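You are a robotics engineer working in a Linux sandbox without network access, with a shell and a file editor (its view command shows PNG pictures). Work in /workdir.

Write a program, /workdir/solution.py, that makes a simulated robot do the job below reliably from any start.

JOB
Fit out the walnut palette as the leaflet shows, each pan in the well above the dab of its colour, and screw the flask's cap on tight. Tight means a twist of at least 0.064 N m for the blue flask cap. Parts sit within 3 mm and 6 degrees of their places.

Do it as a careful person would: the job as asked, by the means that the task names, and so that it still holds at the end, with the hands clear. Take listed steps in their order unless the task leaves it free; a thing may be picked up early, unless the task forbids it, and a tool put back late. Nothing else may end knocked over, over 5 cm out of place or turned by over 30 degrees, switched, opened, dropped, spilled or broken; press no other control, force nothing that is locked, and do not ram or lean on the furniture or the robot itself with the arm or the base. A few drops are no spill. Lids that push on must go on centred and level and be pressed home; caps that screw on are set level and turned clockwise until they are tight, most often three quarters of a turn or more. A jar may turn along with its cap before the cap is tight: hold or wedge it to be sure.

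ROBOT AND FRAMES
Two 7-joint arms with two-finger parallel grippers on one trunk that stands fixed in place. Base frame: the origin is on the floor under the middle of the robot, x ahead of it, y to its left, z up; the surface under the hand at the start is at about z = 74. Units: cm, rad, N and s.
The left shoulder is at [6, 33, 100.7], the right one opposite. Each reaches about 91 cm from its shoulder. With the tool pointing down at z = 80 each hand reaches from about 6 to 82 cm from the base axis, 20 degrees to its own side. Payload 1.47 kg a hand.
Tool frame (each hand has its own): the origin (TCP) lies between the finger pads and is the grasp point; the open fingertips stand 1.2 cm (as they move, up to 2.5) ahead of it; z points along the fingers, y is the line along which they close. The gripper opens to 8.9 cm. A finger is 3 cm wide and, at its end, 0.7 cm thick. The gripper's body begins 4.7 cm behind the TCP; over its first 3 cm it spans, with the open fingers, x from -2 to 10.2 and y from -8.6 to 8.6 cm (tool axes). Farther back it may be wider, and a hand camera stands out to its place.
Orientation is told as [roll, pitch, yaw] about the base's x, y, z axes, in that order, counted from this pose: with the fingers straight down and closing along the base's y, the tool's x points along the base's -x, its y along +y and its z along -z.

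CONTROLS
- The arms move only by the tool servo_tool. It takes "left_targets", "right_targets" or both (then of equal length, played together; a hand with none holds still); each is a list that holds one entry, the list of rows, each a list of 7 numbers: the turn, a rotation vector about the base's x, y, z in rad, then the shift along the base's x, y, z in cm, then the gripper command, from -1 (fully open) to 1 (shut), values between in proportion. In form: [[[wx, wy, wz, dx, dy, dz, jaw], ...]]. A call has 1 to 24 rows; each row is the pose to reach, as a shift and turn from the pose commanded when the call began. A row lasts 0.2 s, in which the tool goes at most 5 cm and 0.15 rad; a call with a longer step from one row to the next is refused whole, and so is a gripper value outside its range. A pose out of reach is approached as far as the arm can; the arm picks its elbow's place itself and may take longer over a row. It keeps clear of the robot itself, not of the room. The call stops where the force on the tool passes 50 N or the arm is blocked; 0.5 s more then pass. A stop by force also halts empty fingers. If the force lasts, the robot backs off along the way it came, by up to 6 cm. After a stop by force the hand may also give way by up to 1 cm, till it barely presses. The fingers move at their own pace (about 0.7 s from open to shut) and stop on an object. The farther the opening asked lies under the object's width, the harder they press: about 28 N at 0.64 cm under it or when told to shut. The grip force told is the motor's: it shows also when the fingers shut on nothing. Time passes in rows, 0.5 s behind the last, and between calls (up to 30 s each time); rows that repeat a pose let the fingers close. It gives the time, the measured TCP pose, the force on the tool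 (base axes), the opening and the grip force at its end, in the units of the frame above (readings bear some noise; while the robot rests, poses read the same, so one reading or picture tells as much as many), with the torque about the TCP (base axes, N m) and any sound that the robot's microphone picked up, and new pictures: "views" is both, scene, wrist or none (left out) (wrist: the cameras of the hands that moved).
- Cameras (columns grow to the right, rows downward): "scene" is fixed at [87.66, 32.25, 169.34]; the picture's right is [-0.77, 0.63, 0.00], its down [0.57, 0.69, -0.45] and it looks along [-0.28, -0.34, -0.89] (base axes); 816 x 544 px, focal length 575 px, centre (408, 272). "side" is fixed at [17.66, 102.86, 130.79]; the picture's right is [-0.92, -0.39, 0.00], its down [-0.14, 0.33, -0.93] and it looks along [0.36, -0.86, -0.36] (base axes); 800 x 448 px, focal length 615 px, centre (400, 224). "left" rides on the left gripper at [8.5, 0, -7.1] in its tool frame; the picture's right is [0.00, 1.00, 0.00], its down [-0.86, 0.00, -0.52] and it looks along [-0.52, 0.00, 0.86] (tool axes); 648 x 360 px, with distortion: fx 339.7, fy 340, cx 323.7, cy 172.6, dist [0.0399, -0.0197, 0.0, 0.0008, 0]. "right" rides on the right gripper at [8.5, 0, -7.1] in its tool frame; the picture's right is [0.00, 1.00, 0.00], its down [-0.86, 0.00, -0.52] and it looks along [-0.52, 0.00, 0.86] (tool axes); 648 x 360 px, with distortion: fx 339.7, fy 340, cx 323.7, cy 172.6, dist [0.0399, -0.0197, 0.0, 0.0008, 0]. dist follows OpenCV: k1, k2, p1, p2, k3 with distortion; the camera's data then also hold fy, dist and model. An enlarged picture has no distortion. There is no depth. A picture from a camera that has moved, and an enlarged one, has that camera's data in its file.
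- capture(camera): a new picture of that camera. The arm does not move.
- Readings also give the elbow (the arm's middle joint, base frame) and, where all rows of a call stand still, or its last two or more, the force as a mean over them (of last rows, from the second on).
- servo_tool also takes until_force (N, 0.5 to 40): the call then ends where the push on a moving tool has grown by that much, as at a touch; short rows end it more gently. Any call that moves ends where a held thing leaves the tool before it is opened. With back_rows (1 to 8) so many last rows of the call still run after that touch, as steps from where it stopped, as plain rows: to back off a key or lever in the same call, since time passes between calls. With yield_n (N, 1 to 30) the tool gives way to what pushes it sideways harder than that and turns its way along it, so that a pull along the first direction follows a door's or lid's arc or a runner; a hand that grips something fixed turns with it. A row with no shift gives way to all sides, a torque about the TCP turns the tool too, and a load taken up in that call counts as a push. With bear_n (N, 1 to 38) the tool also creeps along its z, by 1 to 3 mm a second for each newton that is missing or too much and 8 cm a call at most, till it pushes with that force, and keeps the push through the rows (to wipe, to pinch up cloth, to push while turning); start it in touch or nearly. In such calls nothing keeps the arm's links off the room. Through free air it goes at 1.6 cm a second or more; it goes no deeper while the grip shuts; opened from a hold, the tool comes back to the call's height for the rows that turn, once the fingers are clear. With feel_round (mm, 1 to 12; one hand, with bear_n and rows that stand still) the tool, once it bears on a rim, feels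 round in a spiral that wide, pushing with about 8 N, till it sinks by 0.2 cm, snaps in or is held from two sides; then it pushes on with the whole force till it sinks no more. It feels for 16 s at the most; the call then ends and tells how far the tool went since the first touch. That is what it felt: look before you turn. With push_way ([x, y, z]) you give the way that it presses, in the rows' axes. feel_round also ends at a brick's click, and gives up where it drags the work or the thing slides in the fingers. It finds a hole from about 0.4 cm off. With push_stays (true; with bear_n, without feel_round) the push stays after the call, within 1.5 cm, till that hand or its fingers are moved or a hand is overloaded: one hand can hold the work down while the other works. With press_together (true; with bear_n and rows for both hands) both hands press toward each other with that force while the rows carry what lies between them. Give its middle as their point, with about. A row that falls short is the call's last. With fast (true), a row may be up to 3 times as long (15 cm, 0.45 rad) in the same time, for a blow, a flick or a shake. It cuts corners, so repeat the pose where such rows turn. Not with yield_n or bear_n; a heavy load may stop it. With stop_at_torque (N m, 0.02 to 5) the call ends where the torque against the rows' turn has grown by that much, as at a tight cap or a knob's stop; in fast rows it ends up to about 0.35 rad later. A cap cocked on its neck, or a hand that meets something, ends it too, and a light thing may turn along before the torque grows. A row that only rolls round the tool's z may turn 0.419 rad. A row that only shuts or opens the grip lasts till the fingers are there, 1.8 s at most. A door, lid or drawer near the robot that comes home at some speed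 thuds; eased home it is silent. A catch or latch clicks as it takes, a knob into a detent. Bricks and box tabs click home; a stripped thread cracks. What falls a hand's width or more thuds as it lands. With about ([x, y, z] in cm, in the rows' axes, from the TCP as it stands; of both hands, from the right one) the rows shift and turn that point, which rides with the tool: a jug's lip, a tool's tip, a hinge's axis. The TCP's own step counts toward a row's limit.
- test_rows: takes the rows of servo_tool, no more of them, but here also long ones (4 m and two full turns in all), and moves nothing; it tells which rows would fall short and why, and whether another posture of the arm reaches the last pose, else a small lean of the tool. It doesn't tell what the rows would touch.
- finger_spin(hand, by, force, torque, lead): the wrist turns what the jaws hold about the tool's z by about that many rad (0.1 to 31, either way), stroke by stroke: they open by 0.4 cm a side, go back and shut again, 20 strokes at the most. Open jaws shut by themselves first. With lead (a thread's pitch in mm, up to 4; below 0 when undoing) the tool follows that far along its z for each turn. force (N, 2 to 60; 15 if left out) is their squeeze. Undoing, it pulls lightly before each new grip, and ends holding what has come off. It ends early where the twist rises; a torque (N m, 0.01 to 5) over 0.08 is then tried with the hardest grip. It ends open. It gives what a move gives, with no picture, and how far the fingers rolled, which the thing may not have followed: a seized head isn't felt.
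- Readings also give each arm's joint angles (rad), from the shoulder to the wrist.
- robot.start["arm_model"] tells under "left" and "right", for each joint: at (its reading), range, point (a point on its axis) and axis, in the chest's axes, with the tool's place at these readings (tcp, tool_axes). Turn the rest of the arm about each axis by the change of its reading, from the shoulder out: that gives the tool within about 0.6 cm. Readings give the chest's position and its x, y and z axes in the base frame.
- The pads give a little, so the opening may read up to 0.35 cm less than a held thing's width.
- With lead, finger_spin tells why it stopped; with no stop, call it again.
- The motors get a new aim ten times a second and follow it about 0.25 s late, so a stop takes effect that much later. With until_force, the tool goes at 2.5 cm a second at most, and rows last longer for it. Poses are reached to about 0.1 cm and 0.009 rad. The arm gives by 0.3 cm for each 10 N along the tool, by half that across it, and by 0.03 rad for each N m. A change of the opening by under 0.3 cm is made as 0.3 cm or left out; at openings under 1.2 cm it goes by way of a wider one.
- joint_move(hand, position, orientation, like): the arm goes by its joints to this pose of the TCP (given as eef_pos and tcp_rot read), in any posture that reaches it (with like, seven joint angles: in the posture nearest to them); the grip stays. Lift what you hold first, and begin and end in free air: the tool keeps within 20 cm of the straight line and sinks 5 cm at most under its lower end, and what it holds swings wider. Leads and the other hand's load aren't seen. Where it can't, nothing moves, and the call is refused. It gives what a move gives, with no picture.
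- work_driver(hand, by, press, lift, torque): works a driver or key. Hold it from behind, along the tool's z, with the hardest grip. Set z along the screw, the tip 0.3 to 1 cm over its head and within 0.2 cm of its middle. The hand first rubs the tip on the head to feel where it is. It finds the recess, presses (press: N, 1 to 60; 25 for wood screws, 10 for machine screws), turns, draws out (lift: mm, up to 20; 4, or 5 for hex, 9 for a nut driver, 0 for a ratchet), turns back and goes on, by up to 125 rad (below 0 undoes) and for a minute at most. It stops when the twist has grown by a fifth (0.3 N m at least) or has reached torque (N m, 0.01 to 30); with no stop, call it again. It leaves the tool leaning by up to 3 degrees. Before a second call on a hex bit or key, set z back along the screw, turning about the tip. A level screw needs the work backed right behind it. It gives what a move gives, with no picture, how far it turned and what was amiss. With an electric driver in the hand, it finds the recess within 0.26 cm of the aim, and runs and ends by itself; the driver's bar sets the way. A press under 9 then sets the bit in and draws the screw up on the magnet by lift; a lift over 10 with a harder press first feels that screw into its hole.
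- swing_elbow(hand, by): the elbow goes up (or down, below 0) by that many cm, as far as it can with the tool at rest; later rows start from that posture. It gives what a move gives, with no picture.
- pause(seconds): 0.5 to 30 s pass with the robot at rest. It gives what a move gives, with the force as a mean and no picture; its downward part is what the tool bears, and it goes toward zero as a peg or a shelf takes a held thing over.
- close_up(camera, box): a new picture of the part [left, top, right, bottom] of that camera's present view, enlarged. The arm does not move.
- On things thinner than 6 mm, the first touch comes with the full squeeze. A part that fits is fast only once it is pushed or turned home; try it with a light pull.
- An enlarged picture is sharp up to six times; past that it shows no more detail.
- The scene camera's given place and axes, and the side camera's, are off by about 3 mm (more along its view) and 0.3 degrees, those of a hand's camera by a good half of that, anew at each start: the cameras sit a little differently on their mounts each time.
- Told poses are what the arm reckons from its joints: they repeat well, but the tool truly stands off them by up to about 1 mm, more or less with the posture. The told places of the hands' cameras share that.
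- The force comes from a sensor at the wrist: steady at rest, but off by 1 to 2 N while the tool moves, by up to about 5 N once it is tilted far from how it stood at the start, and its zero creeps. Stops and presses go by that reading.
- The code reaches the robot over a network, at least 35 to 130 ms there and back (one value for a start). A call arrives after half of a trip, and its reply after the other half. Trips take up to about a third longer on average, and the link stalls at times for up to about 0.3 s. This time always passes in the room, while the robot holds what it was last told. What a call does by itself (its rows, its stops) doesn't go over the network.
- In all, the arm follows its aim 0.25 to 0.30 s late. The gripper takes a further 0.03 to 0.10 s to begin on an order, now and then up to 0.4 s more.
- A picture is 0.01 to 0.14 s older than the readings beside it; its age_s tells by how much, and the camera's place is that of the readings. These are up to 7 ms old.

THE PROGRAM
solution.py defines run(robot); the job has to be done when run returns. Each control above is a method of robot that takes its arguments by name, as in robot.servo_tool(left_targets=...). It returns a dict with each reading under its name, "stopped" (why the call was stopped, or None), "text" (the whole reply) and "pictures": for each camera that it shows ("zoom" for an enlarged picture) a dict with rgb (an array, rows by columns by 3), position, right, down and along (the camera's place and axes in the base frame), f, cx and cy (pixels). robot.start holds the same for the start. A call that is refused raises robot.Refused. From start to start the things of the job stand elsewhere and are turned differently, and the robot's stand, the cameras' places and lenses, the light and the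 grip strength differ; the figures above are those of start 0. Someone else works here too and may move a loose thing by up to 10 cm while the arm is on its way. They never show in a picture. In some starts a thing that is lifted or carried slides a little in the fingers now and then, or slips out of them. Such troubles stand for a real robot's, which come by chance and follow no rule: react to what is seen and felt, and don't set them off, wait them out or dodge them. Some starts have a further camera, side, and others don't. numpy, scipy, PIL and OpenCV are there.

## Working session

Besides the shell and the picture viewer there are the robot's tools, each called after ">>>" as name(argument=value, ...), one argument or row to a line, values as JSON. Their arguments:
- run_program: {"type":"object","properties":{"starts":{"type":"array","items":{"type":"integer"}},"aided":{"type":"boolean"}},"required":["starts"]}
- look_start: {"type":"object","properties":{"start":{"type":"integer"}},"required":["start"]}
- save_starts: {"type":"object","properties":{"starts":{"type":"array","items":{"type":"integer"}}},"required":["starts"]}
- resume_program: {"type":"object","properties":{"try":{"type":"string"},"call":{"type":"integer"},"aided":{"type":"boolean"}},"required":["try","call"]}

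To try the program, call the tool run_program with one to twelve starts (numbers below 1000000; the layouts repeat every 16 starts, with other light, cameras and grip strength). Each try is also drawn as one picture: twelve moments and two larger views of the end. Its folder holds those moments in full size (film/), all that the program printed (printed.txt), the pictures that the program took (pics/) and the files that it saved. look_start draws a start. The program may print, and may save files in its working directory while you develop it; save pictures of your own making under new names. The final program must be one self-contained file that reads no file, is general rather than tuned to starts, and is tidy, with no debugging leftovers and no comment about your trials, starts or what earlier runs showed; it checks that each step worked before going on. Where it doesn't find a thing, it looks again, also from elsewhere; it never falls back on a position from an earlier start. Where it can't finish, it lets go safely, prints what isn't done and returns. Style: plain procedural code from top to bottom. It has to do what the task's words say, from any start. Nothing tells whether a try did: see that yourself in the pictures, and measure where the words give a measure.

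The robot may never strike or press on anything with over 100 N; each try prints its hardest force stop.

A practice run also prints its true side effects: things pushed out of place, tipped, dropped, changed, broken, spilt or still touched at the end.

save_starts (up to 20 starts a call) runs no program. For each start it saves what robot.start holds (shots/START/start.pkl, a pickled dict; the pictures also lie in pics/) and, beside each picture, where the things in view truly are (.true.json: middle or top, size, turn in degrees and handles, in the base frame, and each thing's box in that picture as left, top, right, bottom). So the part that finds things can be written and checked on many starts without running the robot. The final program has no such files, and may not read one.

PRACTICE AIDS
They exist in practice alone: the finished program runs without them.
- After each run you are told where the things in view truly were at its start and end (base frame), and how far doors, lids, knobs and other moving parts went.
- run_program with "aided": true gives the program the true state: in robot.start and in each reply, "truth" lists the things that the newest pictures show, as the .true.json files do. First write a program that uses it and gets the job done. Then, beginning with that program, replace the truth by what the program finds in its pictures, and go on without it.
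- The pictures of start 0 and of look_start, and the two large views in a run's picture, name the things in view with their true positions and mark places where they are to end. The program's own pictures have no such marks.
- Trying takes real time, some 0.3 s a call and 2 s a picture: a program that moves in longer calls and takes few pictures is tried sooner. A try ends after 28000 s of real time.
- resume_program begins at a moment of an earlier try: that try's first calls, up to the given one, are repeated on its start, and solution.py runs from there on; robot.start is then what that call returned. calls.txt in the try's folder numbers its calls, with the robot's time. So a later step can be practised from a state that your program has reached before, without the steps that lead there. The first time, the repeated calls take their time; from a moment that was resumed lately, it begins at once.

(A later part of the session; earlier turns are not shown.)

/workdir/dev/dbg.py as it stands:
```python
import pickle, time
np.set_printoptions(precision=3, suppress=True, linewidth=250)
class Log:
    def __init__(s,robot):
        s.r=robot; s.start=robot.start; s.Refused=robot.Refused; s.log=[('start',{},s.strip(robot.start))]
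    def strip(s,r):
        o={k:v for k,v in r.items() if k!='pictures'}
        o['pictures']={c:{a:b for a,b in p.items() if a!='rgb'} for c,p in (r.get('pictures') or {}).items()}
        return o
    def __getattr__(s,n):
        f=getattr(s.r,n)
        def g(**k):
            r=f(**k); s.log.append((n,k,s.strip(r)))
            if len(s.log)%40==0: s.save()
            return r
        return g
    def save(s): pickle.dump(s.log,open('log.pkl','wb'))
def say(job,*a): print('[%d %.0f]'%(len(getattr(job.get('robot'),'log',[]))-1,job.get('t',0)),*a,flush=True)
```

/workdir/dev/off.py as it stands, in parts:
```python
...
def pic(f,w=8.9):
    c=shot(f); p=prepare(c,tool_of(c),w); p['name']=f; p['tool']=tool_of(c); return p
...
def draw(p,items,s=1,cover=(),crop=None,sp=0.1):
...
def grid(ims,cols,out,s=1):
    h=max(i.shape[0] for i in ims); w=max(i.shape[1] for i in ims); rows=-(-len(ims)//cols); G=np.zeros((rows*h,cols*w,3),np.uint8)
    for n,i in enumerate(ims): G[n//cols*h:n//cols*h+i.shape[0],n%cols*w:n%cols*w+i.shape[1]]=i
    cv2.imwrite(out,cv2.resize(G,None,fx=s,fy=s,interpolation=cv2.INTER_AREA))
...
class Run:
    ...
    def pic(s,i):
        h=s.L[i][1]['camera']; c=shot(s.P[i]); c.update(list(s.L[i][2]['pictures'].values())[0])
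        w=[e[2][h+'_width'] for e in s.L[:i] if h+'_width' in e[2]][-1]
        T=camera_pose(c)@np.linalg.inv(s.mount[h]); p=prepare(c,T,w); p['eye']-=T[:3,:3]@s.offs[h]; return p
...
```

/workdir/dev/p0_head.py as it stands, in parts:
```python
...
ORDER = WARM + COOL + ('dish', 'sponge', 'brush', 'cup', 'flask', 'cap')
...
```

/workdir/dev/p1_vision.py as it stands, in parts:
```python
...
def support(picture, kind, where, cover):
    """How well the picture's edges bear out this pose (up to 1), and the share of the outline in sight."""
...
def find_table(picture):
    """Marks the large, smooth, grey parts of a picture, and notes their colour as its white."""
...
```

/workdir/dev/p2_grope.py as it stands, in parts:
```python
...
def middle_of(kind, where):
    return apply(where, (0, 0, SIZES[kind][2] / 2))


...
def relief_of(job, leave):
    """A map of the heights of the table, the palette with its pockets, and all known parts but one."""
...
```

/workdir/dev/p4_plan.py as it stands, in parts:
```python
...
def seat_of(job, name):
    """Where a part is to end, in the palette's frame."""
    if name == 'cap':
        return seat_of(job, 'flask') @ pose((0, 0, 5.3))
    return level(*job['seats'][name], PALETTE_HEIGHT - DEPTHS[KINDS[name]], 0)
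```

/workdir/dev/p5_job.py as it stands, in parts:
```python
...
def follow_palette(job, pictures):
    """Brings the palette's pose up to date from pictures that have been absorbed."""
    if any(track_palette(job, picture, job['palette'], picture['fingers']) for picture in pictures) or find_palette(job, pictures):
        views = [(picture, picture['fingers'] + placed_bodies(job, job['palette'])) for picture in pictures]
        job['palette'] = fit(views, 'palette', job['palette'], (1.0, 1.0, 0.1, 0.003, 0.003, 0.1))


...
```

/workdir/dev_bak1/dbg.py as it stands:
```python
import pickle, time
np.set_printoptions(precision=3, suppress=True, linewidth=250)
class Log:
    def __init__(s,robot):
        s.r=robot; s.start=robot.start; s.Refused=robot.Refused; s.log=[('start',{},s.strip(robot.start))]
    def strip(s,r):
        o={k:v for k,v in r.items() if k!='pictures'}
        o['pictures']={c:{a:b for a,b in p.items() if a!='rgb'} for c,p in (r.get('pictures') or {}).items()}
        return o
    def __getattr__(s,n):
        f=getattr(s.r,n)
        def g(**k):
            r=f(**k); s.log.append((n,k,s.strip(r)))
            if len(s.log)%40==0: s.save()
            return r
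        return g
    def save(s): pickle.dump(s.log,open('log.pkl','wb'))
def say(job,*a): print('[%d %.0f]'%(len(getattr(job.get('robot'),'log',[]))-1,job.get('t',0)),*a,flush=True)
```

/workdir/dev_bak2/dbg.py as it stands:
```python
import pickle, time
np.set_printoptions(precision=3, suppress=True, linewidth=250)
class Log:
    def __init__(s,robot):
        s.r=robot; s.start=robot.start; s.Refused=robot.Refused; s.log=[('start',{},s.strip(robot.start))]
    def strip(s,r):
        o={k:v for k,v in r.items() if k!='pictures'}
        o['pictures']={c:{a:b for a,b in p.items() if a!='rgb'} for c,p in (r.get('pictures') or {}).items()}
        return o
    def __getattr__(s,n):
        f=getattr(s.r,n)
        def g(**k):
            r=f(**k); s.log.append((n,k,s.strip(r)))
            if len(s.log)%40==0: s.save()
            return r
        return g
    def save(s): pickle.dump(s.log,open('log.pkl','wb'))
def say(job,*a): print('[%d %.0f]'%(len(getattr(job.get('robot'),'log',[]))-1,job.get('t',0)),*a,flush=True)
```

```bash
cd /workdir && python3 tmp/summ.py 015 170 15 3 | cut -c1-200
```

```text
== 015_start3
  tries spo3 cap5 relays 1
   [95 168] DROP red [54.7 22.65 81.57]
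   [95 168] FAILED red False
   [117 197] FALLEN red 4 score 0.92 at [52.31 23.95 74.99] up [ 0.00 -0.03 1. ] on palette [-18.61 -12.98 0.91] from [54.69 22.64 79.57 ]
   [151 258] SEATED pink [ 0.02 -0.11 0.12] [0.01 0.00 0.00] [0.73 2.93]
   [262 412] no grip [-0.01 0.02 -0.05]
   [283 440] FALLEN brown 4 score 0.95 at [65.65 21.19 75.05] up [-0.11 0.08 0.99 ] on palette [-16.09 0.37 0.97] from [59.03 23.60 74.59 ]
   [428 661] DROP sponge [ 62.26 -18.86 83.09]
   [428 661] FAILED sponge False
   [450 688] FALLEN sponge 4 score 1.05 at [ 60.05 -23.64 75.19] up [-0. -0. 1.] on palette [28.92 -4.71 1.19] from [ 62.63 -18.98 81.12]
   [486 753] SEATED dish [ 0.06 0.04 -0.15] [ 0.00 -0.02 0.00] [0.67 2.94 ]
   [498 774] DROP brush [64.03 -5.86 84.51]
   [498 774] FAILED brush False
   [521 807] FALLEN brush 4 score 0.92 at [ 62.45 -13.62 74.61] up [-0.02 -0. 1. ] on palette [18.84 -2.47 0.57] from [64.24 -6.15 82.54]
   [560 869] SEATED purple [ 0.05 -0.15 0.12] [ 0.00 -0.00 -0.00] [0.71 2.88]
   [560 869] SEATED pink [ 0.02 -0.16 0.09] [ 0.01 -0.00 0.01] [0.73 2.78]
   [560 869] SEATED sponge [-0.05 -0.15 0.55] [ 0.03 0.16 -0.00] [0.66 0.61 0.70 0.69 0.54 2.94]
   [560 869] REDO sponge
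   [579 899] FALLEN sponge 4 score 0.96 at [70.40 0.69 76.86] up [-0.19 0.00 0.98 ] on palette [4.42 5.26 2.55] from [70.65 18.75 75.22]
   [579 899] PLAN sponge right RESCUE cost 3.05 [70.40 0.91] [50. 3.] lean 0.25 0.05 w 2.4
   [614 969] FALLEN sponge 4 score 0.95 at [49.91 2.87 75.55] up [ 0.01 -1. 0. ] on palette [ 2.58 -15.19 1.40] from [49.96 3.73 76.65]
   [614 969] PLAN sponge right RESCUE cost 3.63 [51.01 2.87] [49.75 2.75] lean 0.25 1.00 w 4.0
   [650 1039] FALLEN sponge 4 score 0.92 at [49.99 2.93 75.61] up [ 0.00 -1. 0.01] on palette [ 2.49 -15.12 1.51] from [50.36 3.31 75.80]
   [650 1039] PLAN sponge right RESCUE cost 3.47 [50.76 3.71] [49.61 3. ] lean 1.00 0.20 w 4.0
   [684 1106] FALLEN sponge 4 score 0.95 at [49.76 2.98 75.55] up [-0. -1. 0.] on palette [ 2.47 -15.32 1.42] from [49.52 3.03 75.00]
   [684 1106] PLAN sponge right RESCUE cost 3.52 [48.66 2.97] [46.64 2.64] lean 0.01 1.10 w 4.0
   [720 1173] FALLEN sponge 4 score 0.94 at [46.81 2.81 75.64] up [-0.02 -1. 0.02] on palette [ 2.71 -18.27 1.48] from [47.61 3.63 75.65]
   [720 1173] PLAN sponge right RESCUE cost 3.56 [46.04 2.03 ] [46.66 2.66] lean 0.02 1.10 w 4.0
   [755 1239] FALLEN sponge 4 score 0.96 at [46.83 2.75 75.56] up [ 0.01 -1. 0.02] on palette [ 2.76 -18.26 1.44] from [47.61 3.60 75.60]
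   [755 1239] PLAN sponge right RESCUE cost 3.45 [47.61 3.53] [46.62 3. ] lean 1.00 0.20 w 4.0
   [789 1303] FALLEN sponge 4 score 0.90 at [46.67 3.01 75.65] up [ 0. -1. 0.] on palette [ 2.46 -18.50 1.62] from [46.45 3.06 74.99]
   [789 1303] PLAN sponge right RESCUE cost 3.52 [47.77 3.01] [47.35 3.35] lean 0.01 1.10 w 4.0
   [824 1371] FALLEN sponge 4 score 0.94 at [46.86 2.88 75.54 ] up [0.01 0.01 1. ] on palette [ 2.65 -18.23 1.41] from [47.63 3.62 75.65]
   [882 1465] DROP flask [ 73.03 -13.39 83.56]
   [882 1465] FAILED flask False
   [889 1475] FALLEN flask 1 score 0.83 at [ 70.76 -14.11 75.31] up [-1. -0. -0.] on palette [19.20 5.76 1.28] from [ 73.40 -13.29 81.59]
   [889 1475] PLAN flask right RESCUE cost 4.90 [ 73.50 -12.46] [ 61.95 -15.04] lean 1.00 0.55 w 4.4
   [923 1547] FALLEN flask 4 score 0.94 at [ 62.10 -14.93 77.25] up [0. 0. 1.] on palette [20.23 -2.76 3.23] from [ 61.71 -15.29 76.46]
   [960 1611] SEATED dish [ 0.04 0.01 -0.16] [ 0.00 -0.01 0.00] [0.68 2.88]
   [960 1611] SEATED sponge [-0.09 -0.24 0.59 ] [0.08 0.18 0.02] [0.69 0.68 0.73 0.71 0.52 2.97]
   [960 1611] SEATED flask [-0.01 -0.06 0.02] [-0.00 0.00 -0. ] [0.47 2.49]
   [960 1611] REDO sponge
   [960 1611] REDO flask
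   [979 1644] FALLEN sponge 4 score 0.98 at [70.45 0.86 76.96] up [ 0.21 -0.00 0.97] on palette [4.27 5.33 2.68] from [70.62 18.77 75.24]
   [979 1644] PLAN sponge right RESCUE cost 2.94 [70.46 1.1 ] [50. 3.01] lean 0.25 0.05 w 2.4
   [1014 1713] FALLEN sponge 4 score 0.98 at [50. 3.06 75.51] up [ 0.01 -1. 0.01] on palette [ 2.38 -15.10 1.39] from [50.07 3.84 76.23]
   [1014 1713] PLAN sponge right RESCUE cost 3.59 [51.1 3.04] [49.84 2.84] lean 0.25 1.10 w 4.0
   [1050 1782] FALLEN sponge 4 score 0.93 at [50.06 3.11 75.60] up [-0.00 -1. 0.02] on palette [ 2.34 -15.03 1.49] from [50.31 3.38 75.74]
   [1050 1782] PLAN sponge right RESCUE cost 3.43 [50.83 3.90] [49.62 3. ] lean 1.00 0.20 w 4.0
   [1084 1848] FALLEN sponge 4 score 0.96 at [49.57 3.02 75.53] up [-0. 1. 0.] on palette [ 2.42 -15.53 1.39] from [49.43 3.10 75.04]
   [1084 1848] PLAN sponge right RESCUE cost 3.52 [50.67 3.02] [50.35 3.35] lean 0.01 1.10 w 4.0
   [1119 1915] FALLEN sponge 4 score 0.92 at [49.82 2.85 75.62] up [-0.01 1. 0.02 ] on palette [ 2.52 -15.30 1.56] from [50.61 3.69 75.69]
   [1119 1915] PLAN sponge right RESCUE cost 3.47 [50.59 3.63] [49.62 3. ] lean 1.00 0.20 w 4.0
   [1153 1982] FALLEN sponge 4 score 0.98 at [49.5 2.97 75.52] up [ 0.01 -1. 0.02] on palette [ 2.48 -15.62 1.42] from [49.49 3.03 75.03]
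   [1153 1982] PLAN sponge right RESCUE cost 3.60 [50.6 2.98] [49.84 2.84] lean 0.25 1.10 w 4.0
   [1164 2015] stop right row 23 (right hand): the held thing left the tool;  [49.02 2.25 77.81] [49.09 2.09 77.83 ] [ 0.43 0.66 0.24 2.43 -0.00 -0.83 -0.73]
   [1188 2050] FALLEN sponge 4 score 0.89 at [50.16 2.29 75.65] up [-0. 1. 0.] on palette [ 3.19 -14.91 1.54] from [50.22 3.40 76.38]
   [1188 2050] PLAN sponge right RESCUE cost 3.52 [50.69 3.26 ] [50.35 3.35] lean 0.01 1.10 w 4.0
   [1223 2115] FALLEN sponge 4 score 0.95 at [49.91 2.91 75.50] up [-0.00 0.02 1. ] on palette [ 2.49 -15.19 1.42] from [50.66 3.68 75.69]
   [1261 2179] FALLEN flask 3 score 0.53 at [69.78 -4.66 78. ] up [ 0. 1. -0.] on palette [9.76 4.66 3.98] from [68.93 -4.70 74.64]
   [1282 2244] FALLEN flask 4 score 0.76 at [68.70 -4.67 78.10] up [ 0. -0. 1.] on palette [9.84 3.70 3.86] from [68.93 13.29 74.64]
   [1298 2305] FALLEN flask 3 score 0.64 at [68.73 -4.67 77.89] up [-0.00 0.00 1. ] on palette [9.77 3.64 3.88] from [68.70 -4.67 78.10]
   [1311 2354] DROP cap [66.66 -4.92 86.32]
   [1311 2354] FAILED cap False
   [1333 2392] FALLEN cap 4 score 0.95 at [62.74 -5.40 79.22] up [ 0. -0. 1.] on palette [10.65 -2.32 5.19] from [66.64 -4.91 84.32 ]
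   [1333 2392] PLAN cap right RESCUE cost 1.30 [62.74 -5.40] [50. -3.] lean 0.01 0.01 w 2.5
   [1370 2468] FALLEN cap 4 score 1.05 at [50.11 -3.00 74.92] up [-0. -0. 1.] on palette [ 8.51 -14.96 0.81] from [50.03 -2.47 74.76 ]
   [1430 2601 fingers rolled: 12.357 | strokes: 7 | stopped: the twist at the wrist rose to th
   [1448 2630] SEATED cap [-0.09 -0.14 0.03] [0.01 0.00 0. ] [0.82 2.90]
   All parts are in and the cap is tight.
== 015_start15
  tries  relays 10
   [212 355] DROP blue [ 60.16 -11.23 81.48]
   [212 355] FAILED blue False
   [234 386] FALLEN blue 4 score 1.04 at [ 62.52 -13.22 74.66] up [-0. 0. 1.] on palette [-14.72 -1.68 0.66 ] from [ 60.16 -11.22 79.48 ]
   [242 408] no grip [ 0.01 -0.03 1.31]
   [263 436] FALLEN blue 4 score 1.06 at [ 62.51 -13.22 74.67] up [-0. -0. 1.] on palette [-14.70 -1.69 0.67] from [ 62.54 -13.27 74.59 ]
   [271 461] no grip [0.04 0.00 0.97]
   [292 491] FALLEN blue 4 score 1.06 at [ 62.52 -13.24 74.64] up [-0.01 0.00 1. ] on palette [-14.73 -1.69 0.68 ] from [ 62.42 -13.34 74.59]
   [300 522] no grip [ 0.03 -0.04 1.30]
   [321 550] FALLEN blue 4 score 1.05 at [ 62.50 -13.23 74.65] up [-0. -0. 1.] on palette [-14.72 -1.70 0.68] from [ 62.55 -13.21 74.59]
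   [329 573] no grip [0.06 0.01 0.98]
   [350 602] FALLEN blue 4 score 1.06 at [ 62.50 -13.24 74.68] up [-0. -0. 1.] on palette [-14.72 -1.70 0.69] from [ 62.51 -13.20 74.59]
   [358 626] no grip [0.04 0.02 0.99]
   [379 656] FALLEN blue 4 score 1.06 at [ 62.49 -13.22 74.62] up [-0. 0. 1.] on palette [-14.71 -1.69 0.65 ] from [ 62.48 -13.27 74.59]
   [387 680] no grip [ 0.09 -0.01 0.98]
   [408 709] FALLEN blue 4 score 1.06 at [ 62.5 -13.24 74.64] up [-0. 0. 1.] on palette [-14.71 -1.69 0.67] from [ 62.50 -13.19 74.59]
   [416 734] no grip [0.05 0.00 0.99]
   [437 762] FALLEN blue 4 score 1.05 at [ 62.50 -13.22 74.63] up [-0. -0. 1.] on palette [-14.71 -1.70 0.66] from [ 62.50 -13.21 74.60]
   [445 787] no grip [0.04 0.00 0.99]
   [466 815] FALLEN blue 4 score 1.07 at [ 62.51 -13.21 74.66] up [-0.00 0.00 1. ] on palette [-14.71 -1.70 0.67] from [ 62.51 -13.18 74.60]
   [474 840] no grip [0.06 0.02 0.99]
   [495 869] FALLEN blue 4 score 1.06 at [ 62.50 -13.23 74.67] up [-0. -0. 1.] on palette [-14.71 -1.69 0.67] from [ 62.52 -13.19 74.60]
   [503 893] no grip [-0.03 0.04 0.99]
   [524 922] FALLEN blue 4 score 1.06 at [ 62.51 -13.21 74.65] up [-0. -0. 1.] on palette [-14.73 -1.70 0.70] from [ 62.52 -13.18 74.60]
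   [532 953] no grip [-0.01 0.07 1.29]
   [553 981] FALLEN blue 4 score 1.06 at [ 62.51 -13.23 74.66 ] up [-0. 0. 1.] on palette [-14.71 -1.7 0.66] from [ 62.52 -13.21 74.61 ]
   [561 1006] no grip [0.05 0.04 0.97]
   [582 1035] FALLEN blue 4 score 1.07 at [ 62.51 -13.22 74.66 ] up [-0. 0. 1.] on palette [-14.71 -1.70 0.67] from [ 62.51 -13.19 74.61]
   [590 1060] no grip [0.11 0.05 0.96]
   Not done: blue, teal, green, dish, sponge, brush, cup, flask, cap
```

```bash
cd /workdir && python3 tmp/summ.py 015 130 0 2 11 5 | cut -c1-160
```

```text
== 015_start0
  tries fla2 relays 1
   [68 143] DROP pink [62.56 -9.24 81.51]
   [68 143] FAILED pink False
   [90 174] FALLEN pink 4 score 0.85 at [62.55 -4.26 76.60] up [ 0. -0. -1.] on palette [-10.41 1.28 2.49] from [62.55 -9.22 79.51 ]
   [90 174] PLAN pink left RESCUE cost 12.93 [62.55 -4.26] [47.58 -0. ] lean 1.00 0.40 w 3.0
   [128 266] FALLEN pink 4 score 0.81 at [46.76 0.08 75.05] up [-1. -0. 0.] on palette [-14.73 -14.55 1.06] from [48.20 0.04 75.17]
   [128 266] PLAN pink left RESCUE cost 4.59 [47.35 0.07 ] [46.77 0.22] lean 0.01 1.00 w 3.0
   [165 366] FALLEN pink 4 score 0.93 at [46.95 0.31 74.89] up [ 0. -0. 1.] on palette [-14.86 -14.36 0.81] from [47.41 -0.44 75.54]
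   [431 777] DROP dish [ 59.25 -18.93 81.41]
   [431 777] FAILED dish False
   [451 804] FALLEN dish 4 score 1.22 at [ 56.36 -20.89 76.87] up [-0.00 -0.00 1. ] on palette [ 6.30 -4.76 2.78 ] from [ 59.24 -18.9
   [451 804] PLAN dish right RESCUE cost 1.31 [ 56.36 -20.89] [ 44. -21.00] lean 0.01 0.01 w 4.0
   [486 878] FALLEN dish 4 score 1.15 at [ 43.97 -20.95 74.88] up [-0.01 0.00 1. ] on palette [ 6.36 -17.16 0.73] from [ 44.03 -18.55
   [567 1004] DROP brush [ 65.28 -21.03 82.26]
   [567 1004] FAILED brush False
   [589 1034] FALLEN brush 4 score 0.85 at [ 66.24 -25.05 76.77] up [-0. 0. 1.] on palette [10.39 5.08 2.65] from [ 65.27 -21.02 80.2
   [589 1034] PLAN brush right RESCUE cost 0.82 [ 66.24 -25.05] [ 41. -21.] lean 0.01 0.01 w 1.1
   [624 1099] FALLEN brush 4 score 0.90 at [ 40.96 -21.06 74.78] up [-0.00 0. 1. ] on palette [ 6.37 -20.27 0.68] from [ 41.02 -18.24
   [699 1204] DROP flask [ 60.97 -21.27 85.29]
   [699 1204] FAILED flask False
   [719 1230] FALLEN flask 4 score 0.84 at [ 56.97 -18.06 80.39] up [0.00 0.00 1. ] on palette [ 3.45 -4.14 6.30] from [ 60.96 -21.26
   [719 1230] PLAN flask right RESCUE cost 2.02 [ 56.96 -18.05] [ 44. -14.99] lean 0.01 0.01 w 4.4
   [754 1317] FALLEN flask 4 score 0.87 at [ 43.96 -14.93 77.40] up [0.00 0.00 1. ] on palette [ 0.31 -17.24 3.32] from [ 44.01 -14.9
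   [797 1384] SEATED green [ 0.04 0.02 -0.02] [-0.01 0.00 -0.06] [0.68 2.25]
   [797 1384] SEATED flask [-0.12 0.06 0.10] [0.02 0.00 0.00] [0.81 2.28]
   [809 1404] DROP cap [ 63.09 -35.87 86.35]
   [809 1404] FAILED cap False
   [829 1431] FALLEN cap 4 score 1.04 at [ 63.18 -40.40 75.47] up [-0.56 0.82 -0.03 ] on palette [25.73 2.26 1.31] from [ 63.08 -35.8
   [829 1431] PLAN cap right RESCUE cost 3.35 [ 62.88 -39.69] [ 61.80 -36. ] lean 0.25 1.10 w 2.5
   [863 1488] FALLEN cap 4 score 1.17 at [ 61.95 -36.09 74.94] up [ 0. 0. -1.] on palette [21.42 0.98 0.76] from [ 62.43 -35.99 75.59
   [863 1488] PLAN cap right RESCUE cost 11.75 [ 61.95 -36.09] [ 61.48 -36.51] lean 0.75 0.45 w 2.5
   [897 1552] FALLEN cap 4 score 1.03 at [ 61.20 -36.24 75.45] up [ 0. 1. -0.] on palette [21.57 0.20 1.27] from [ 61.49 -36.46 75.32
   [897 1552] PLAN cap right RESCUE cost 3.93 [ 60.65 -36.78] [ 58.65 -36.34] lean 0.50 0.40 w 2.5
   [930 1607] FALLEN cap 4 score 1.05 at [ 58.37 -36.68 75.02] up [-0. -0. 1.] on palette [22.04 -2.51 0.87] from [ 58.96 -36.11 75.2
   [950 1685 fingers rolled: 11.694 | strokes: 6 | stopped: the twist at the wrist rose to th
   All parts are in and the cap is tight.
== 015_start2
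  tries cap6 relays 1
   [135 248] DROP orange [62.18 1.91 81.54]
   [135 248] FAILED orange False
   [161 300] FALLEN orange 4 score 0.87 at [61.28 1.35 76.62] up [0. 0. 1.] on palette [-7.89 -1.75 2.70] from [62.18 1.91 79.54 ]
   [161 300] PLAN orange left RESCUE cost 1.11 [61.28 1.35 ] [47. 0.] lean 0.01 0.01 w 3.0
   [198 386] FALLEN orange 4 score 0.91 at [47.14 -0.09 74.65] up [0. 0. 1.] on palette [ -5.71 -15.84 0.76] from [47.41 0.29 74.75 ]
   [234 447] SEATED red [-0.13 -0.05 0.13] [ 0.00 0.02 -0.01 ] [0.74 2.98 ]
   [239 467] hover yellow left merit 0.59 moved [0. 0. 0.] [ 0.32 0.04 0.
   [393 664] DROP dish [ 43.33 -18.84 81.46]
   [393 664] FAILED dish False
   [417 700] FALLEN dish 4 score 1.10 at [ 39.21 -20.50 75.01] up [0.02 0.00 1. ] on palette [ 15.26 -22.55 1.17] from [ 43.33 -18.84
   [486 804] SEATED yellow [ 0.03 -0.02 0.05] [ 0.01 0.02 -0. ] [0.61 2.83]
   [486 804] SEATED sponge [-0.13 -0.14 0.08] [ 0.00 -0.00 0.00] [0.74 0.69 0.71 0.71 0.44 2.98]
   [526 862] DROP cup [ 60.61 -39.92 86.55]
   [526 862] FAILED cup False
   [548 892] FALLEN cup 4 score 0.83 at [ 69.46 -50.84 75.71] up [-0. -0. -1.] on palette [43.68 9.50 1.51 ] from [ 60.60 -39.94 84.5
   [568 940] FALLEN cup 4 score 0.79 at [ 69.62 -50.91 75.82 ] up [ 0. -0. 1.] on palette [43.75 9.67 1.61] from [ 69.46 -50.84 75.71
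   [589 993] SEATED cup [ 0.04 0.05 -0.03 ] [-0.00 -0.02 0. ] [0.61 0.98 ]
   [602 1009] SEATED purple [-0.05 -0.06 0.14] [-0.00 0.00 0.02] [0.75 2.97]
   [602 1009] SEATED red [-0.09 -0.06 0.14] [ 0.01 0.01 -0.01 ] [0.75 3. ]
   [602 1009] SEATED sponge [-0.12 -0.12 0.07] [ 0.00 -0.00 0.00] [0.72 0.70 0.71 0.71 0.41 3. ]
   [602 1009] SEATED cup [-0.02 -0.07 0.00] [-0.01 -0.01 -0. ] [0.56 2.45]
   [614 1027] DROP flask [ 64.34 -23.34 83.37]
   [614 1027] FAILED flask False
   [634 1052] FALLEN flask 4 score 0.86 at [ 65.03 -24.44 75.53] up [-1. 0. 0.] on palette [17.61 3.62 1.24] from [ 64.32 -23.33 81.3
   [634 1052] PLAN flask right RESCUE cost 4.45 [ 63.81 -27.40] [ 61.29 -27. ] lean 0.25 1.10 w 4.4
   [667 1115] FALLEN flask 4 score 0.83 at [ 61.56 -26.92 77.50] up [-0. 0. 1.] on palette [20.40 0.38 3.45] from [ 62.33 -26.98 76.5
   [672 1150] hover flask right merit 0.59 moved [-0.13 0.09 -0.00] [ 0.0
   [703 1196] SEATED yellow [ 0.03 -0.03 0.07] [ 0.01 0.01 -0.00] [0.60 2.83 ]
   [703 1196] SEATED sponge [-0.07 -0.12 0.09 ] [ 0.01 -0.01 -0.00] [0.75 0.7 0.72 0.71 0.44 3. ]
   [703 1196] SEATED cup [-0.02 -0.06 -0.00] [-0.01 -0.01 -0. ] [0.60 2.41]
   [703 1196] SEATED flask [-0.03 -0.09 0.08] [ 0.01 -0.00 -0.02] [0.57 2.21]
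   [715 1214] DROP cap [ 58.74 -23.25 86.42]
   [715 1214] FAILED cap False
   [735 1240] FALLEN cap 4 score 0.96 at [ 56.20 -23.51 75.16] up [-0. 0. 1.] on palette [17.24 -5.23 0.96] from [ 58.74 -23.25 84.42
   [777 1297 fingers rolled: 0.035 | strokes: 2 | stopped: the twist at the wrist rose to the
   [778 1314] FAILED cap True
   [805 1360] FALLEN cap 4 score 0.91 at [ 55.06 -14.37 77.6 ] up [0. 1. 0.] on palette [ 8.17 -6.95 3.54] from [ 56.56 -14.13 79.92 
   [805 1360] PLAN cap left RESCUE cost 3.21 [ 55.80 -14.14] [ 46.88 -11.88] lean 0.25 1.10 w 2.5
   [841 1428] FALLEN cap 4 score 0.98 at [ 47.03 -12.25 75.11] up [ 0. -0. 1.] on palette [ 6.44 -15.09 1.09] from [ 47.41 -12.41 75.
   [885 1546 fingers rolled: 12.374 | strokes: 7 | stopped: the twist at the wrist rose to th
   [902 1568] SEATED sponge [-0.10 -0.15 0.07] [ 0.01 -0.01 -0.01] [0.77 0.69 0.70 0.70 0.43 3. ]
   [902 1568] SEATED cup [ 0.01 -0.03 -0.01] [-0.01 -0.00 -0. ] [0.55 2.41]
   [902 1568] SEATED flask [-0.01 -0.10 0.01] [ 0.01 -0.01 -0.02] [0.61 1.07]
   [902 1568] SEATED cap [-0.05 -0.15 0.04 ] [ 0.01 -0.00 -0. ] [0.91 2.51]
   All parts are in and the cap is tight.
== 015_start5
  tries bro11 spo3 relays 0
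   [45 105] DROP purple [61.4 13.65 81.52]
   [45 105] FAILED purple False
   [67 133] FALLEN purple 4 score 0.90 at [65.79 14.92 75.08] up [-0.00 0.02 1. ] on palette [21.78 -4.99 0.92] from [61.40 13.65 79.
   [353 547] DROP sponge [46.78 7.81 81.79]
   [353 547] FAILED sponge False
   [376 580] FALLEN sponge 4 score 0.72 at [47.94 2.81 78.20] up [-0. 0. 1.] on palette [ 0.27 -3.92 4.13] from [46.76 7.80 79.79 ]
   [376 580] PLAN sponge left RESCUE cost 1.19 [47.94 2.81] [50. -9.] lean 0.01 0.01 w 2.4
   [410 656] FALLEN sponge 4 score 1.03 at [49.94 -9.07 75.31] up [-0.00 -0.01 1. ] on palette [ -5.35 -14.55 1.16] from [49.66 -9.36
   [449 723] SEATED pink [0.01 0.14 0.09] [ 0.00 -0.00 0.01] [0.71 3. ]
   [462 751] DROP brush [ 58.97 -12.37 82.29]
   [462 751] FAILED brush False
   [486 787] FALLEN brush 4 score 0.89 at [ 64.21 -14.89 74.79] up [-0. -0. 1.] on palette [ 2.46 -27.82 0.74] from [ 58.96 -12.36 80
   [522 841] SEATED sponge [-0.1 0.04 0.42] [-0.05 0.17 0.00] [0.75 0.74 0.78 0.56 0.72 3. ]
   [522 841] REDO sponge
   [543 870] FALLEN sponge 4 score 0.84 at [45.60 12.68 76.72] up [0. 1. 0.] on palette [4.32 5.4 2.63] from [45.72 12.60 75.20]
   [543 870] PLAN sponge right RESCUE cost 4.76 [44.95 13.56] [37.81 18. ] lean 0.50 0.90 w 4.0
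   [578 959] FALLEN sponge 4 score 0.99 at [38.35 18.17 75.48] up [0.01 1. 0.00] on palette [ 1.83 14.17 1.50] from [37.34 18.09 75.5
   [578 959] PLAN sponge right RESCUE cost 3.69 [39.45 18.18 ] [37.60 18. ] lean 1.00 0.20 w 4.0
   [612 1025] FALLEN sponge 4 score 0.99 at [37.85 18.04 75.39] up [-0. -0. 1.] on palette [ 1.31 14.38 1.39] from [37.45 17.98 74.99
   [671 1113] DROP flask [56.46 -9.09 85.16]
   [671 1113] FAILED flask False
   [695 1146] FALLEN flask 4 score 0.91 at [ 71.31 -11.54 76.42] up [0.01 1. 0.00] on palette [ 10.06 -29.47 2.29] from [56.47 -9.08 
   [695 1146] PLAN flask right RESCUE cost 4.64 [ 74.24 -10.25] [61.94 -9. ] lean 1.00 0.55 w 2.4
   [729 1204] FALLEN flask 4 score 0.87 at [62.23 -9.08 77.39] up [ 0.00 -0.00 1. ] on palette [ 4.51 -21.95 3.27] from [62.49 -9.03 
   [766 1266] SEATED black [-0.03 0.01 -0.04] [ 0.00 0.00 -0.01] [0.52 3. ]
   [766 1266] SEATED brown [ 0.07 -0.00 0.02] [-0. 0.01 0.00] [0.53 3. ]
   [766 1266] SEATED blue [ 0.08 -0.01 0.04] [-0.00 -0.00 -0.01] [0.61 3. ]
   [766 1266] SEATED teal [ 0.08 -0.02 0.01 ] [-0.00 0.01 -0.00] [0.59 2.93]
   [766 1266] SEATED sponge [-0.05 0.07 0.34] [-0.03 -0.25 0.00] [0.72 0.74 0.73 0.46 0.70 3. ]
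   [766 1266] SEATED flask [-0.03 0.05 0.07] [-0.00 0.00 0.00] [0.52 2.53]
   [766 1266] REDO black
   [766 1266] REDO brown
   [766 1266] REDO sponge
   [766 1266] REDO flask
   [787 1298] FALLEN black 4 score 0.88 at [47.90 2.03 76.37] up [-0. -0. 1.] on palette [-0.25 -4.47 2.31] from [48.04 2.02 75.60]
   [811 1349] FALLEN brown 4 score 0.83 at [45.96 0.77 76.36 ] up [ 0.21 -0.06 0.97] on palette [-2.58 -4.35 2.28] from [46.05 0.51 7
   [811 1349] PLAN brown left RESCUE cost 3.35 [46.08 0.82] [52.98 -6.01] lean 0.26 0.01 w 3.0
   [845 1431] FALLEN brown 4 score 0.95 at [52.83 -6.56 74.75] up [0. 0. 1.] on palette [ -1.49 -14.39 0.57 ] from [53.50 -5.46 75.51
   [932 1539] FAILED brown True
   [958 1576] FALLEN brown 4 score 0.95 at [52.87 -6.25 74.76] up [-0.00 0.02 1. ] on palette [ -1.24 -14.19 0.59] from [53.03 -6.01 
   [1024 1668] FALLEN sponge 4 score 0.85 at [45.52 12.74 76.68] up [-0. -1. 0.] on palette [4.32 5.38 2.54] from [45.69 12.54 75.19]
   [1024 1668] PLAN sponge right RESCUE cost 4.85 [44.86 13.62] [40.81 21. ] lean 0.50 0.90 w 4.0
   [1059 1759] FALLEN sponge 4 score 0.98 at [41.3 21.13 75.5 ] up [0.01 1. 0.01 ] on palette [ 5.92 14.62 1.45] from [40.35 21.06 75
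   [1059 1759] PLAN sponge right RESCUE cost 3.62 [42.4 21.13] [40.61 21. ] lean 1.00 0.20 w 4.0
   [1093 1824] FALLEN sponge 4 score 1.02 at [40.98 21.10 75.38] up [-0.02 -0.00 1. ] on palette [ 5.70 14.68 1.23] from [40.56 21.03
   [1137 1889] FALLEN flask 4 score 0.35 at [51.40 13.90 78.11] up [0. 1. 0.] on palette [9.68 2.81 4.00] from [51.04 14.59 74.57]
   [1157 1945] FALLEN flask 4 score 0.46 at [63.80 50.00 77.17] up [-0.06 0.01 -0.99] on palette [41.28 24.13 3.03] from [51.04 32.59
   [1177 2002] FALLEN flask 4 score 0.38 at [60.06 63.98 75.46] up [-1. -0. -0.] on palette [46.66 37.57 1.33 ] from [63.80 50.00 77.
   [1198 2060] FALLEN flask 4 score 0.43 at [50.90 14.60 78.03] up [ 0. -0. 1.] on palette [9.73 3.62 3.91] from [51.04 -3.40 74.57]
   [1219 2117] FALLEN flask 4 score 0.31 at [51.43 13.93 77.99] up [-0. 1. 0.] on palette [9.74 2.80 3.86] from [50.90 14.60 78.03]
   [1241 2180] FALLEN flask 4 score 0.44 at [23.74 16.99 78.05] up [-0.50 0.50 -0.70] on palette [-10.69 21.85 3.99] from [35.04 14.5
   [1261 2238] FALLEN flask 4 score 0.23 at [22.13 26.66 75.97] up [0. 1. 0.] on palette [-5.99 30.55 1.99] from [23.74 16.99 78.05]
   [1281 2295] FALLEN flask 4 score 0.50 at [51.07 14.82 78.14] up [0. 0. 1.] on palette [10.16 3.48 4.16] from [67.04 14.59 74.57]
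   [1303 2356] FALLEN flask 4 score 0.25 at [49.48 7.91 78.93] up [-0.98 -0.08 -0.15 ] on palette [ 4.57 -0.85 4.80] from [51.07 14.8
   Not done: flask, cap
== 015_start11
  tries  relays 0
   [261 421] DROP green [57.6 3.15 81.5 ]
   [261 421] FAILED green False
   [285 457] FALLEN green 4 score 0.98 at [68.77 0.03 74.87] up [-0. 0. 1.] on palette [18.74 -8.12 0.76] from [57.60 3.14 79.5 ]
   [335 552] DROP dish [53.38 1.23 85.58]
   [335 552] FAILED dish False
   [360 597] FALLEN dish 4 score 1.05 at [53.48 -4.07 76.48] up [-0.01 0.38 0.92] on palette [ 2.98 -9.41 2.29] from [53.37 1.22 83.5
   [360 597] PLAN dish right RESCUE cost 1.98 [53.43 -3.81] [62. -8.99] lean 0.50 0.10 w 4.0
   [395 675] FALLEN dish 4 score 1.17 at [62.02 -8.97 74.83] up [ 0. -0. 1.] on palette [ 10.42 -15.75 0.71 ] from [62.01 -8.28 75.14
   [432 744] SEATED dish [-0.14 -0.04 0.17] [-0.01 -0.01 -0.00] [0.83 2.95]
   [481 827] DROP brush [60.89 -8.36 82.35]
   [481 827] FAILED brush False
   [503 859] FALLEN brush 4 score 0.86 at [ 66.91 -12.56 74.74] up [-0. 0. 1.] on palette [ 14.61 -20.18 0.57] from [61.04 -8.20 80.3
   [562 956] SEATED cup [-0.08 0.02 0.02] [-0.00 0.05 0. ] [0.90 1. ]
   [576 984] DROP flask [57.76 9.97 85.31]
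   [576 984] FAILED flask False
   [600 1023] FALLEN flask 4 score 0.33 at [64.86 13.29 75.50] up [-1. 0. -0.] on palette [17.31 5.57 1.39] from [57.76 9.96 83.31 ]
   [620 1081] FALLEN flask 4 score 0.81 at [63.45 13.22 75.47] up [-1. -0. 0.] on palette [16.20 5.78 1.44 ] from [57.76 27.96 83.31 
   [640 1139] FALLEN flask 4 score 0.80 at [63.53 13.07 75.51] up [-1. -0. 0.] on palette [16.08 5.59 1.31] from [63.45 13.22 75.47]
   [640 1139] PLAN flask left RESCUE cost 4.73 [60.38 12.50] [53. 21.7] lean 0.25 1.10 w 4.4
   [673 1227] FALLEN flask 4 score 0.91 at [52.96 21.27 77.47] up [ 0.00 -0.00 1. ] on palette [ 7.23 15.54 3.12] from [52.99 20.69 7
   [723 1310] DROP cap [56.27 -9.58 86.38]
   [723 1310] FAILED cap False
   [747 1346] FALLEN cap 4 score 1.18 at [ 58.46 -10.08 74.85] up [-0. -0. -1.] on palette [ 6.69 -16.20 0.84] from [56.27 -9.58 84.3
   [747 1346] PLAN cap left RESCUE cost 11.64 [ 58.46 -10.08] [58.25 -9. ] lean 1.00 0.30 w 2.5
   [781 1411] FALLEN cap 4 score 1.05 at [58.85 -8.95 75.34] up [ 0.34 0.94 -0.00] on palette [ 7.44 -15.10 1.22 ] from [58.05 -8.93 
   [781 1411] PLAN cap right RESCUE cost 3.33 [58.08 -8.95] [58.60 -9. ] lean 0.25 0.80 w 2.5
   [814 1470] FALLEN cap 4 score 1.04 at [58.36 -9.24 74.91] up [-0. 0. 1.] on palette [ 6.81 -15.37 0.79] from [59.35 -8.95 75.56]
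   [835 1560 fingers rolled: 12.147 | strokes: 7 | stopped: the twist at the wrist rose to th
   [854 1587] SEATED dish [-0.12 -0.02 0.14] [-0.01 -0.02 -0.00] [0.84 2.93 ]
   [854 1587] SEATED flask [-0.09 -0.04 0.01] [-0.00 0.00 -0.03] [0.53 1.14]
   [854 1587] REDO flask
   [875 1619] FALLEN flask 4 score 0.41 at [80.63 2.40 78.00] up [-0.11 0.17 -0.97] on palette [30.95 -7.95 3.91] from [57.71 10.11 7
   [895 1677] FALLEN flask 4 score 0.57 at [80.37 14.44 77.85] up [-0.36 0.07 -0.93 ] on palette [33.05 3.81 3.74] from [57.71 28.11 
   [895 1677] PLAN flask left RESCUE cost 12.12 [79.21 14.63] [64.09 26.09] lean 1.00 0.55 w 4.4
   [903 1722] no grip [-0.05 0.03 -0.01]
   [924 1754] FALLEN flask 4 score 0.56 at [81.98 22.55 77.34] up [ 0.64 0.21 -0.73] on palette [35.93 11.65 3.04] from [64.37 14.44 
   [924 1754] PLAN flask left RESCUE cost 13.16 [80.32 23.96] [62. 27.19] lean 0.84 0.75 w 2.4
   [930 1797] no grip [0.03 0.03 0.29]
   [951 1828] FALLEN flask 4 score 0.52 at [82.39 22.93 77.30] up [ 0.51 0.8 -0.31] on palette [36.50 12.01 3.17] from [65.98 22.55 7
   Not done: flask
```

```bash
cd /workdir && python3 - <<'E'
exec(open('/workdir/dev/off.py').read())
ims=[]
for r,i,n in (('015_start5',766,3),('015_start5',1137,3),('015_start11',854,3),('015_start11',875,3)):
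    R=Run(r); calls=sorted(k for k in R.P if k<=i)[-n:]
    job=R.job([x for x in ORDER if x!='cap' or '11' in r]); pics=[R.pic(k) for k in calls]
    for p in pics: find_table(p)
    follow_palette(job,pics)
    for p in pics:
        q=dict(p,relief=relief_of(job,'flask')); seat=job['palette']@seat_of(job,'flask')
        print(r,np.round(support(q,'flask',seat,p['fingers']),2))
        ims.append(draw(q,[('flask',seat)],2,p['fingers'],(middle_of('flask',seat),230,150),0.25))
grid(ims,3,'tmp/o.png')
E
```

```text
015_start5 [0.7 0.8]
015_start5 [0.46 0.93]
015_start5 [0.24 0.78]
015_start5 [0.61 0.85]
015_start5 [0.13 0.9 ]
015_start5 [0.67 0.82]
015_start11 [0.62 0.42]
015_start11 [0.17 0.4 ]
015_start11 [0.57 0.34]
015_start11 [0.79 0.46]
015_start11 [0.69 0.44]
015_start11 [0.82 0.45]
```

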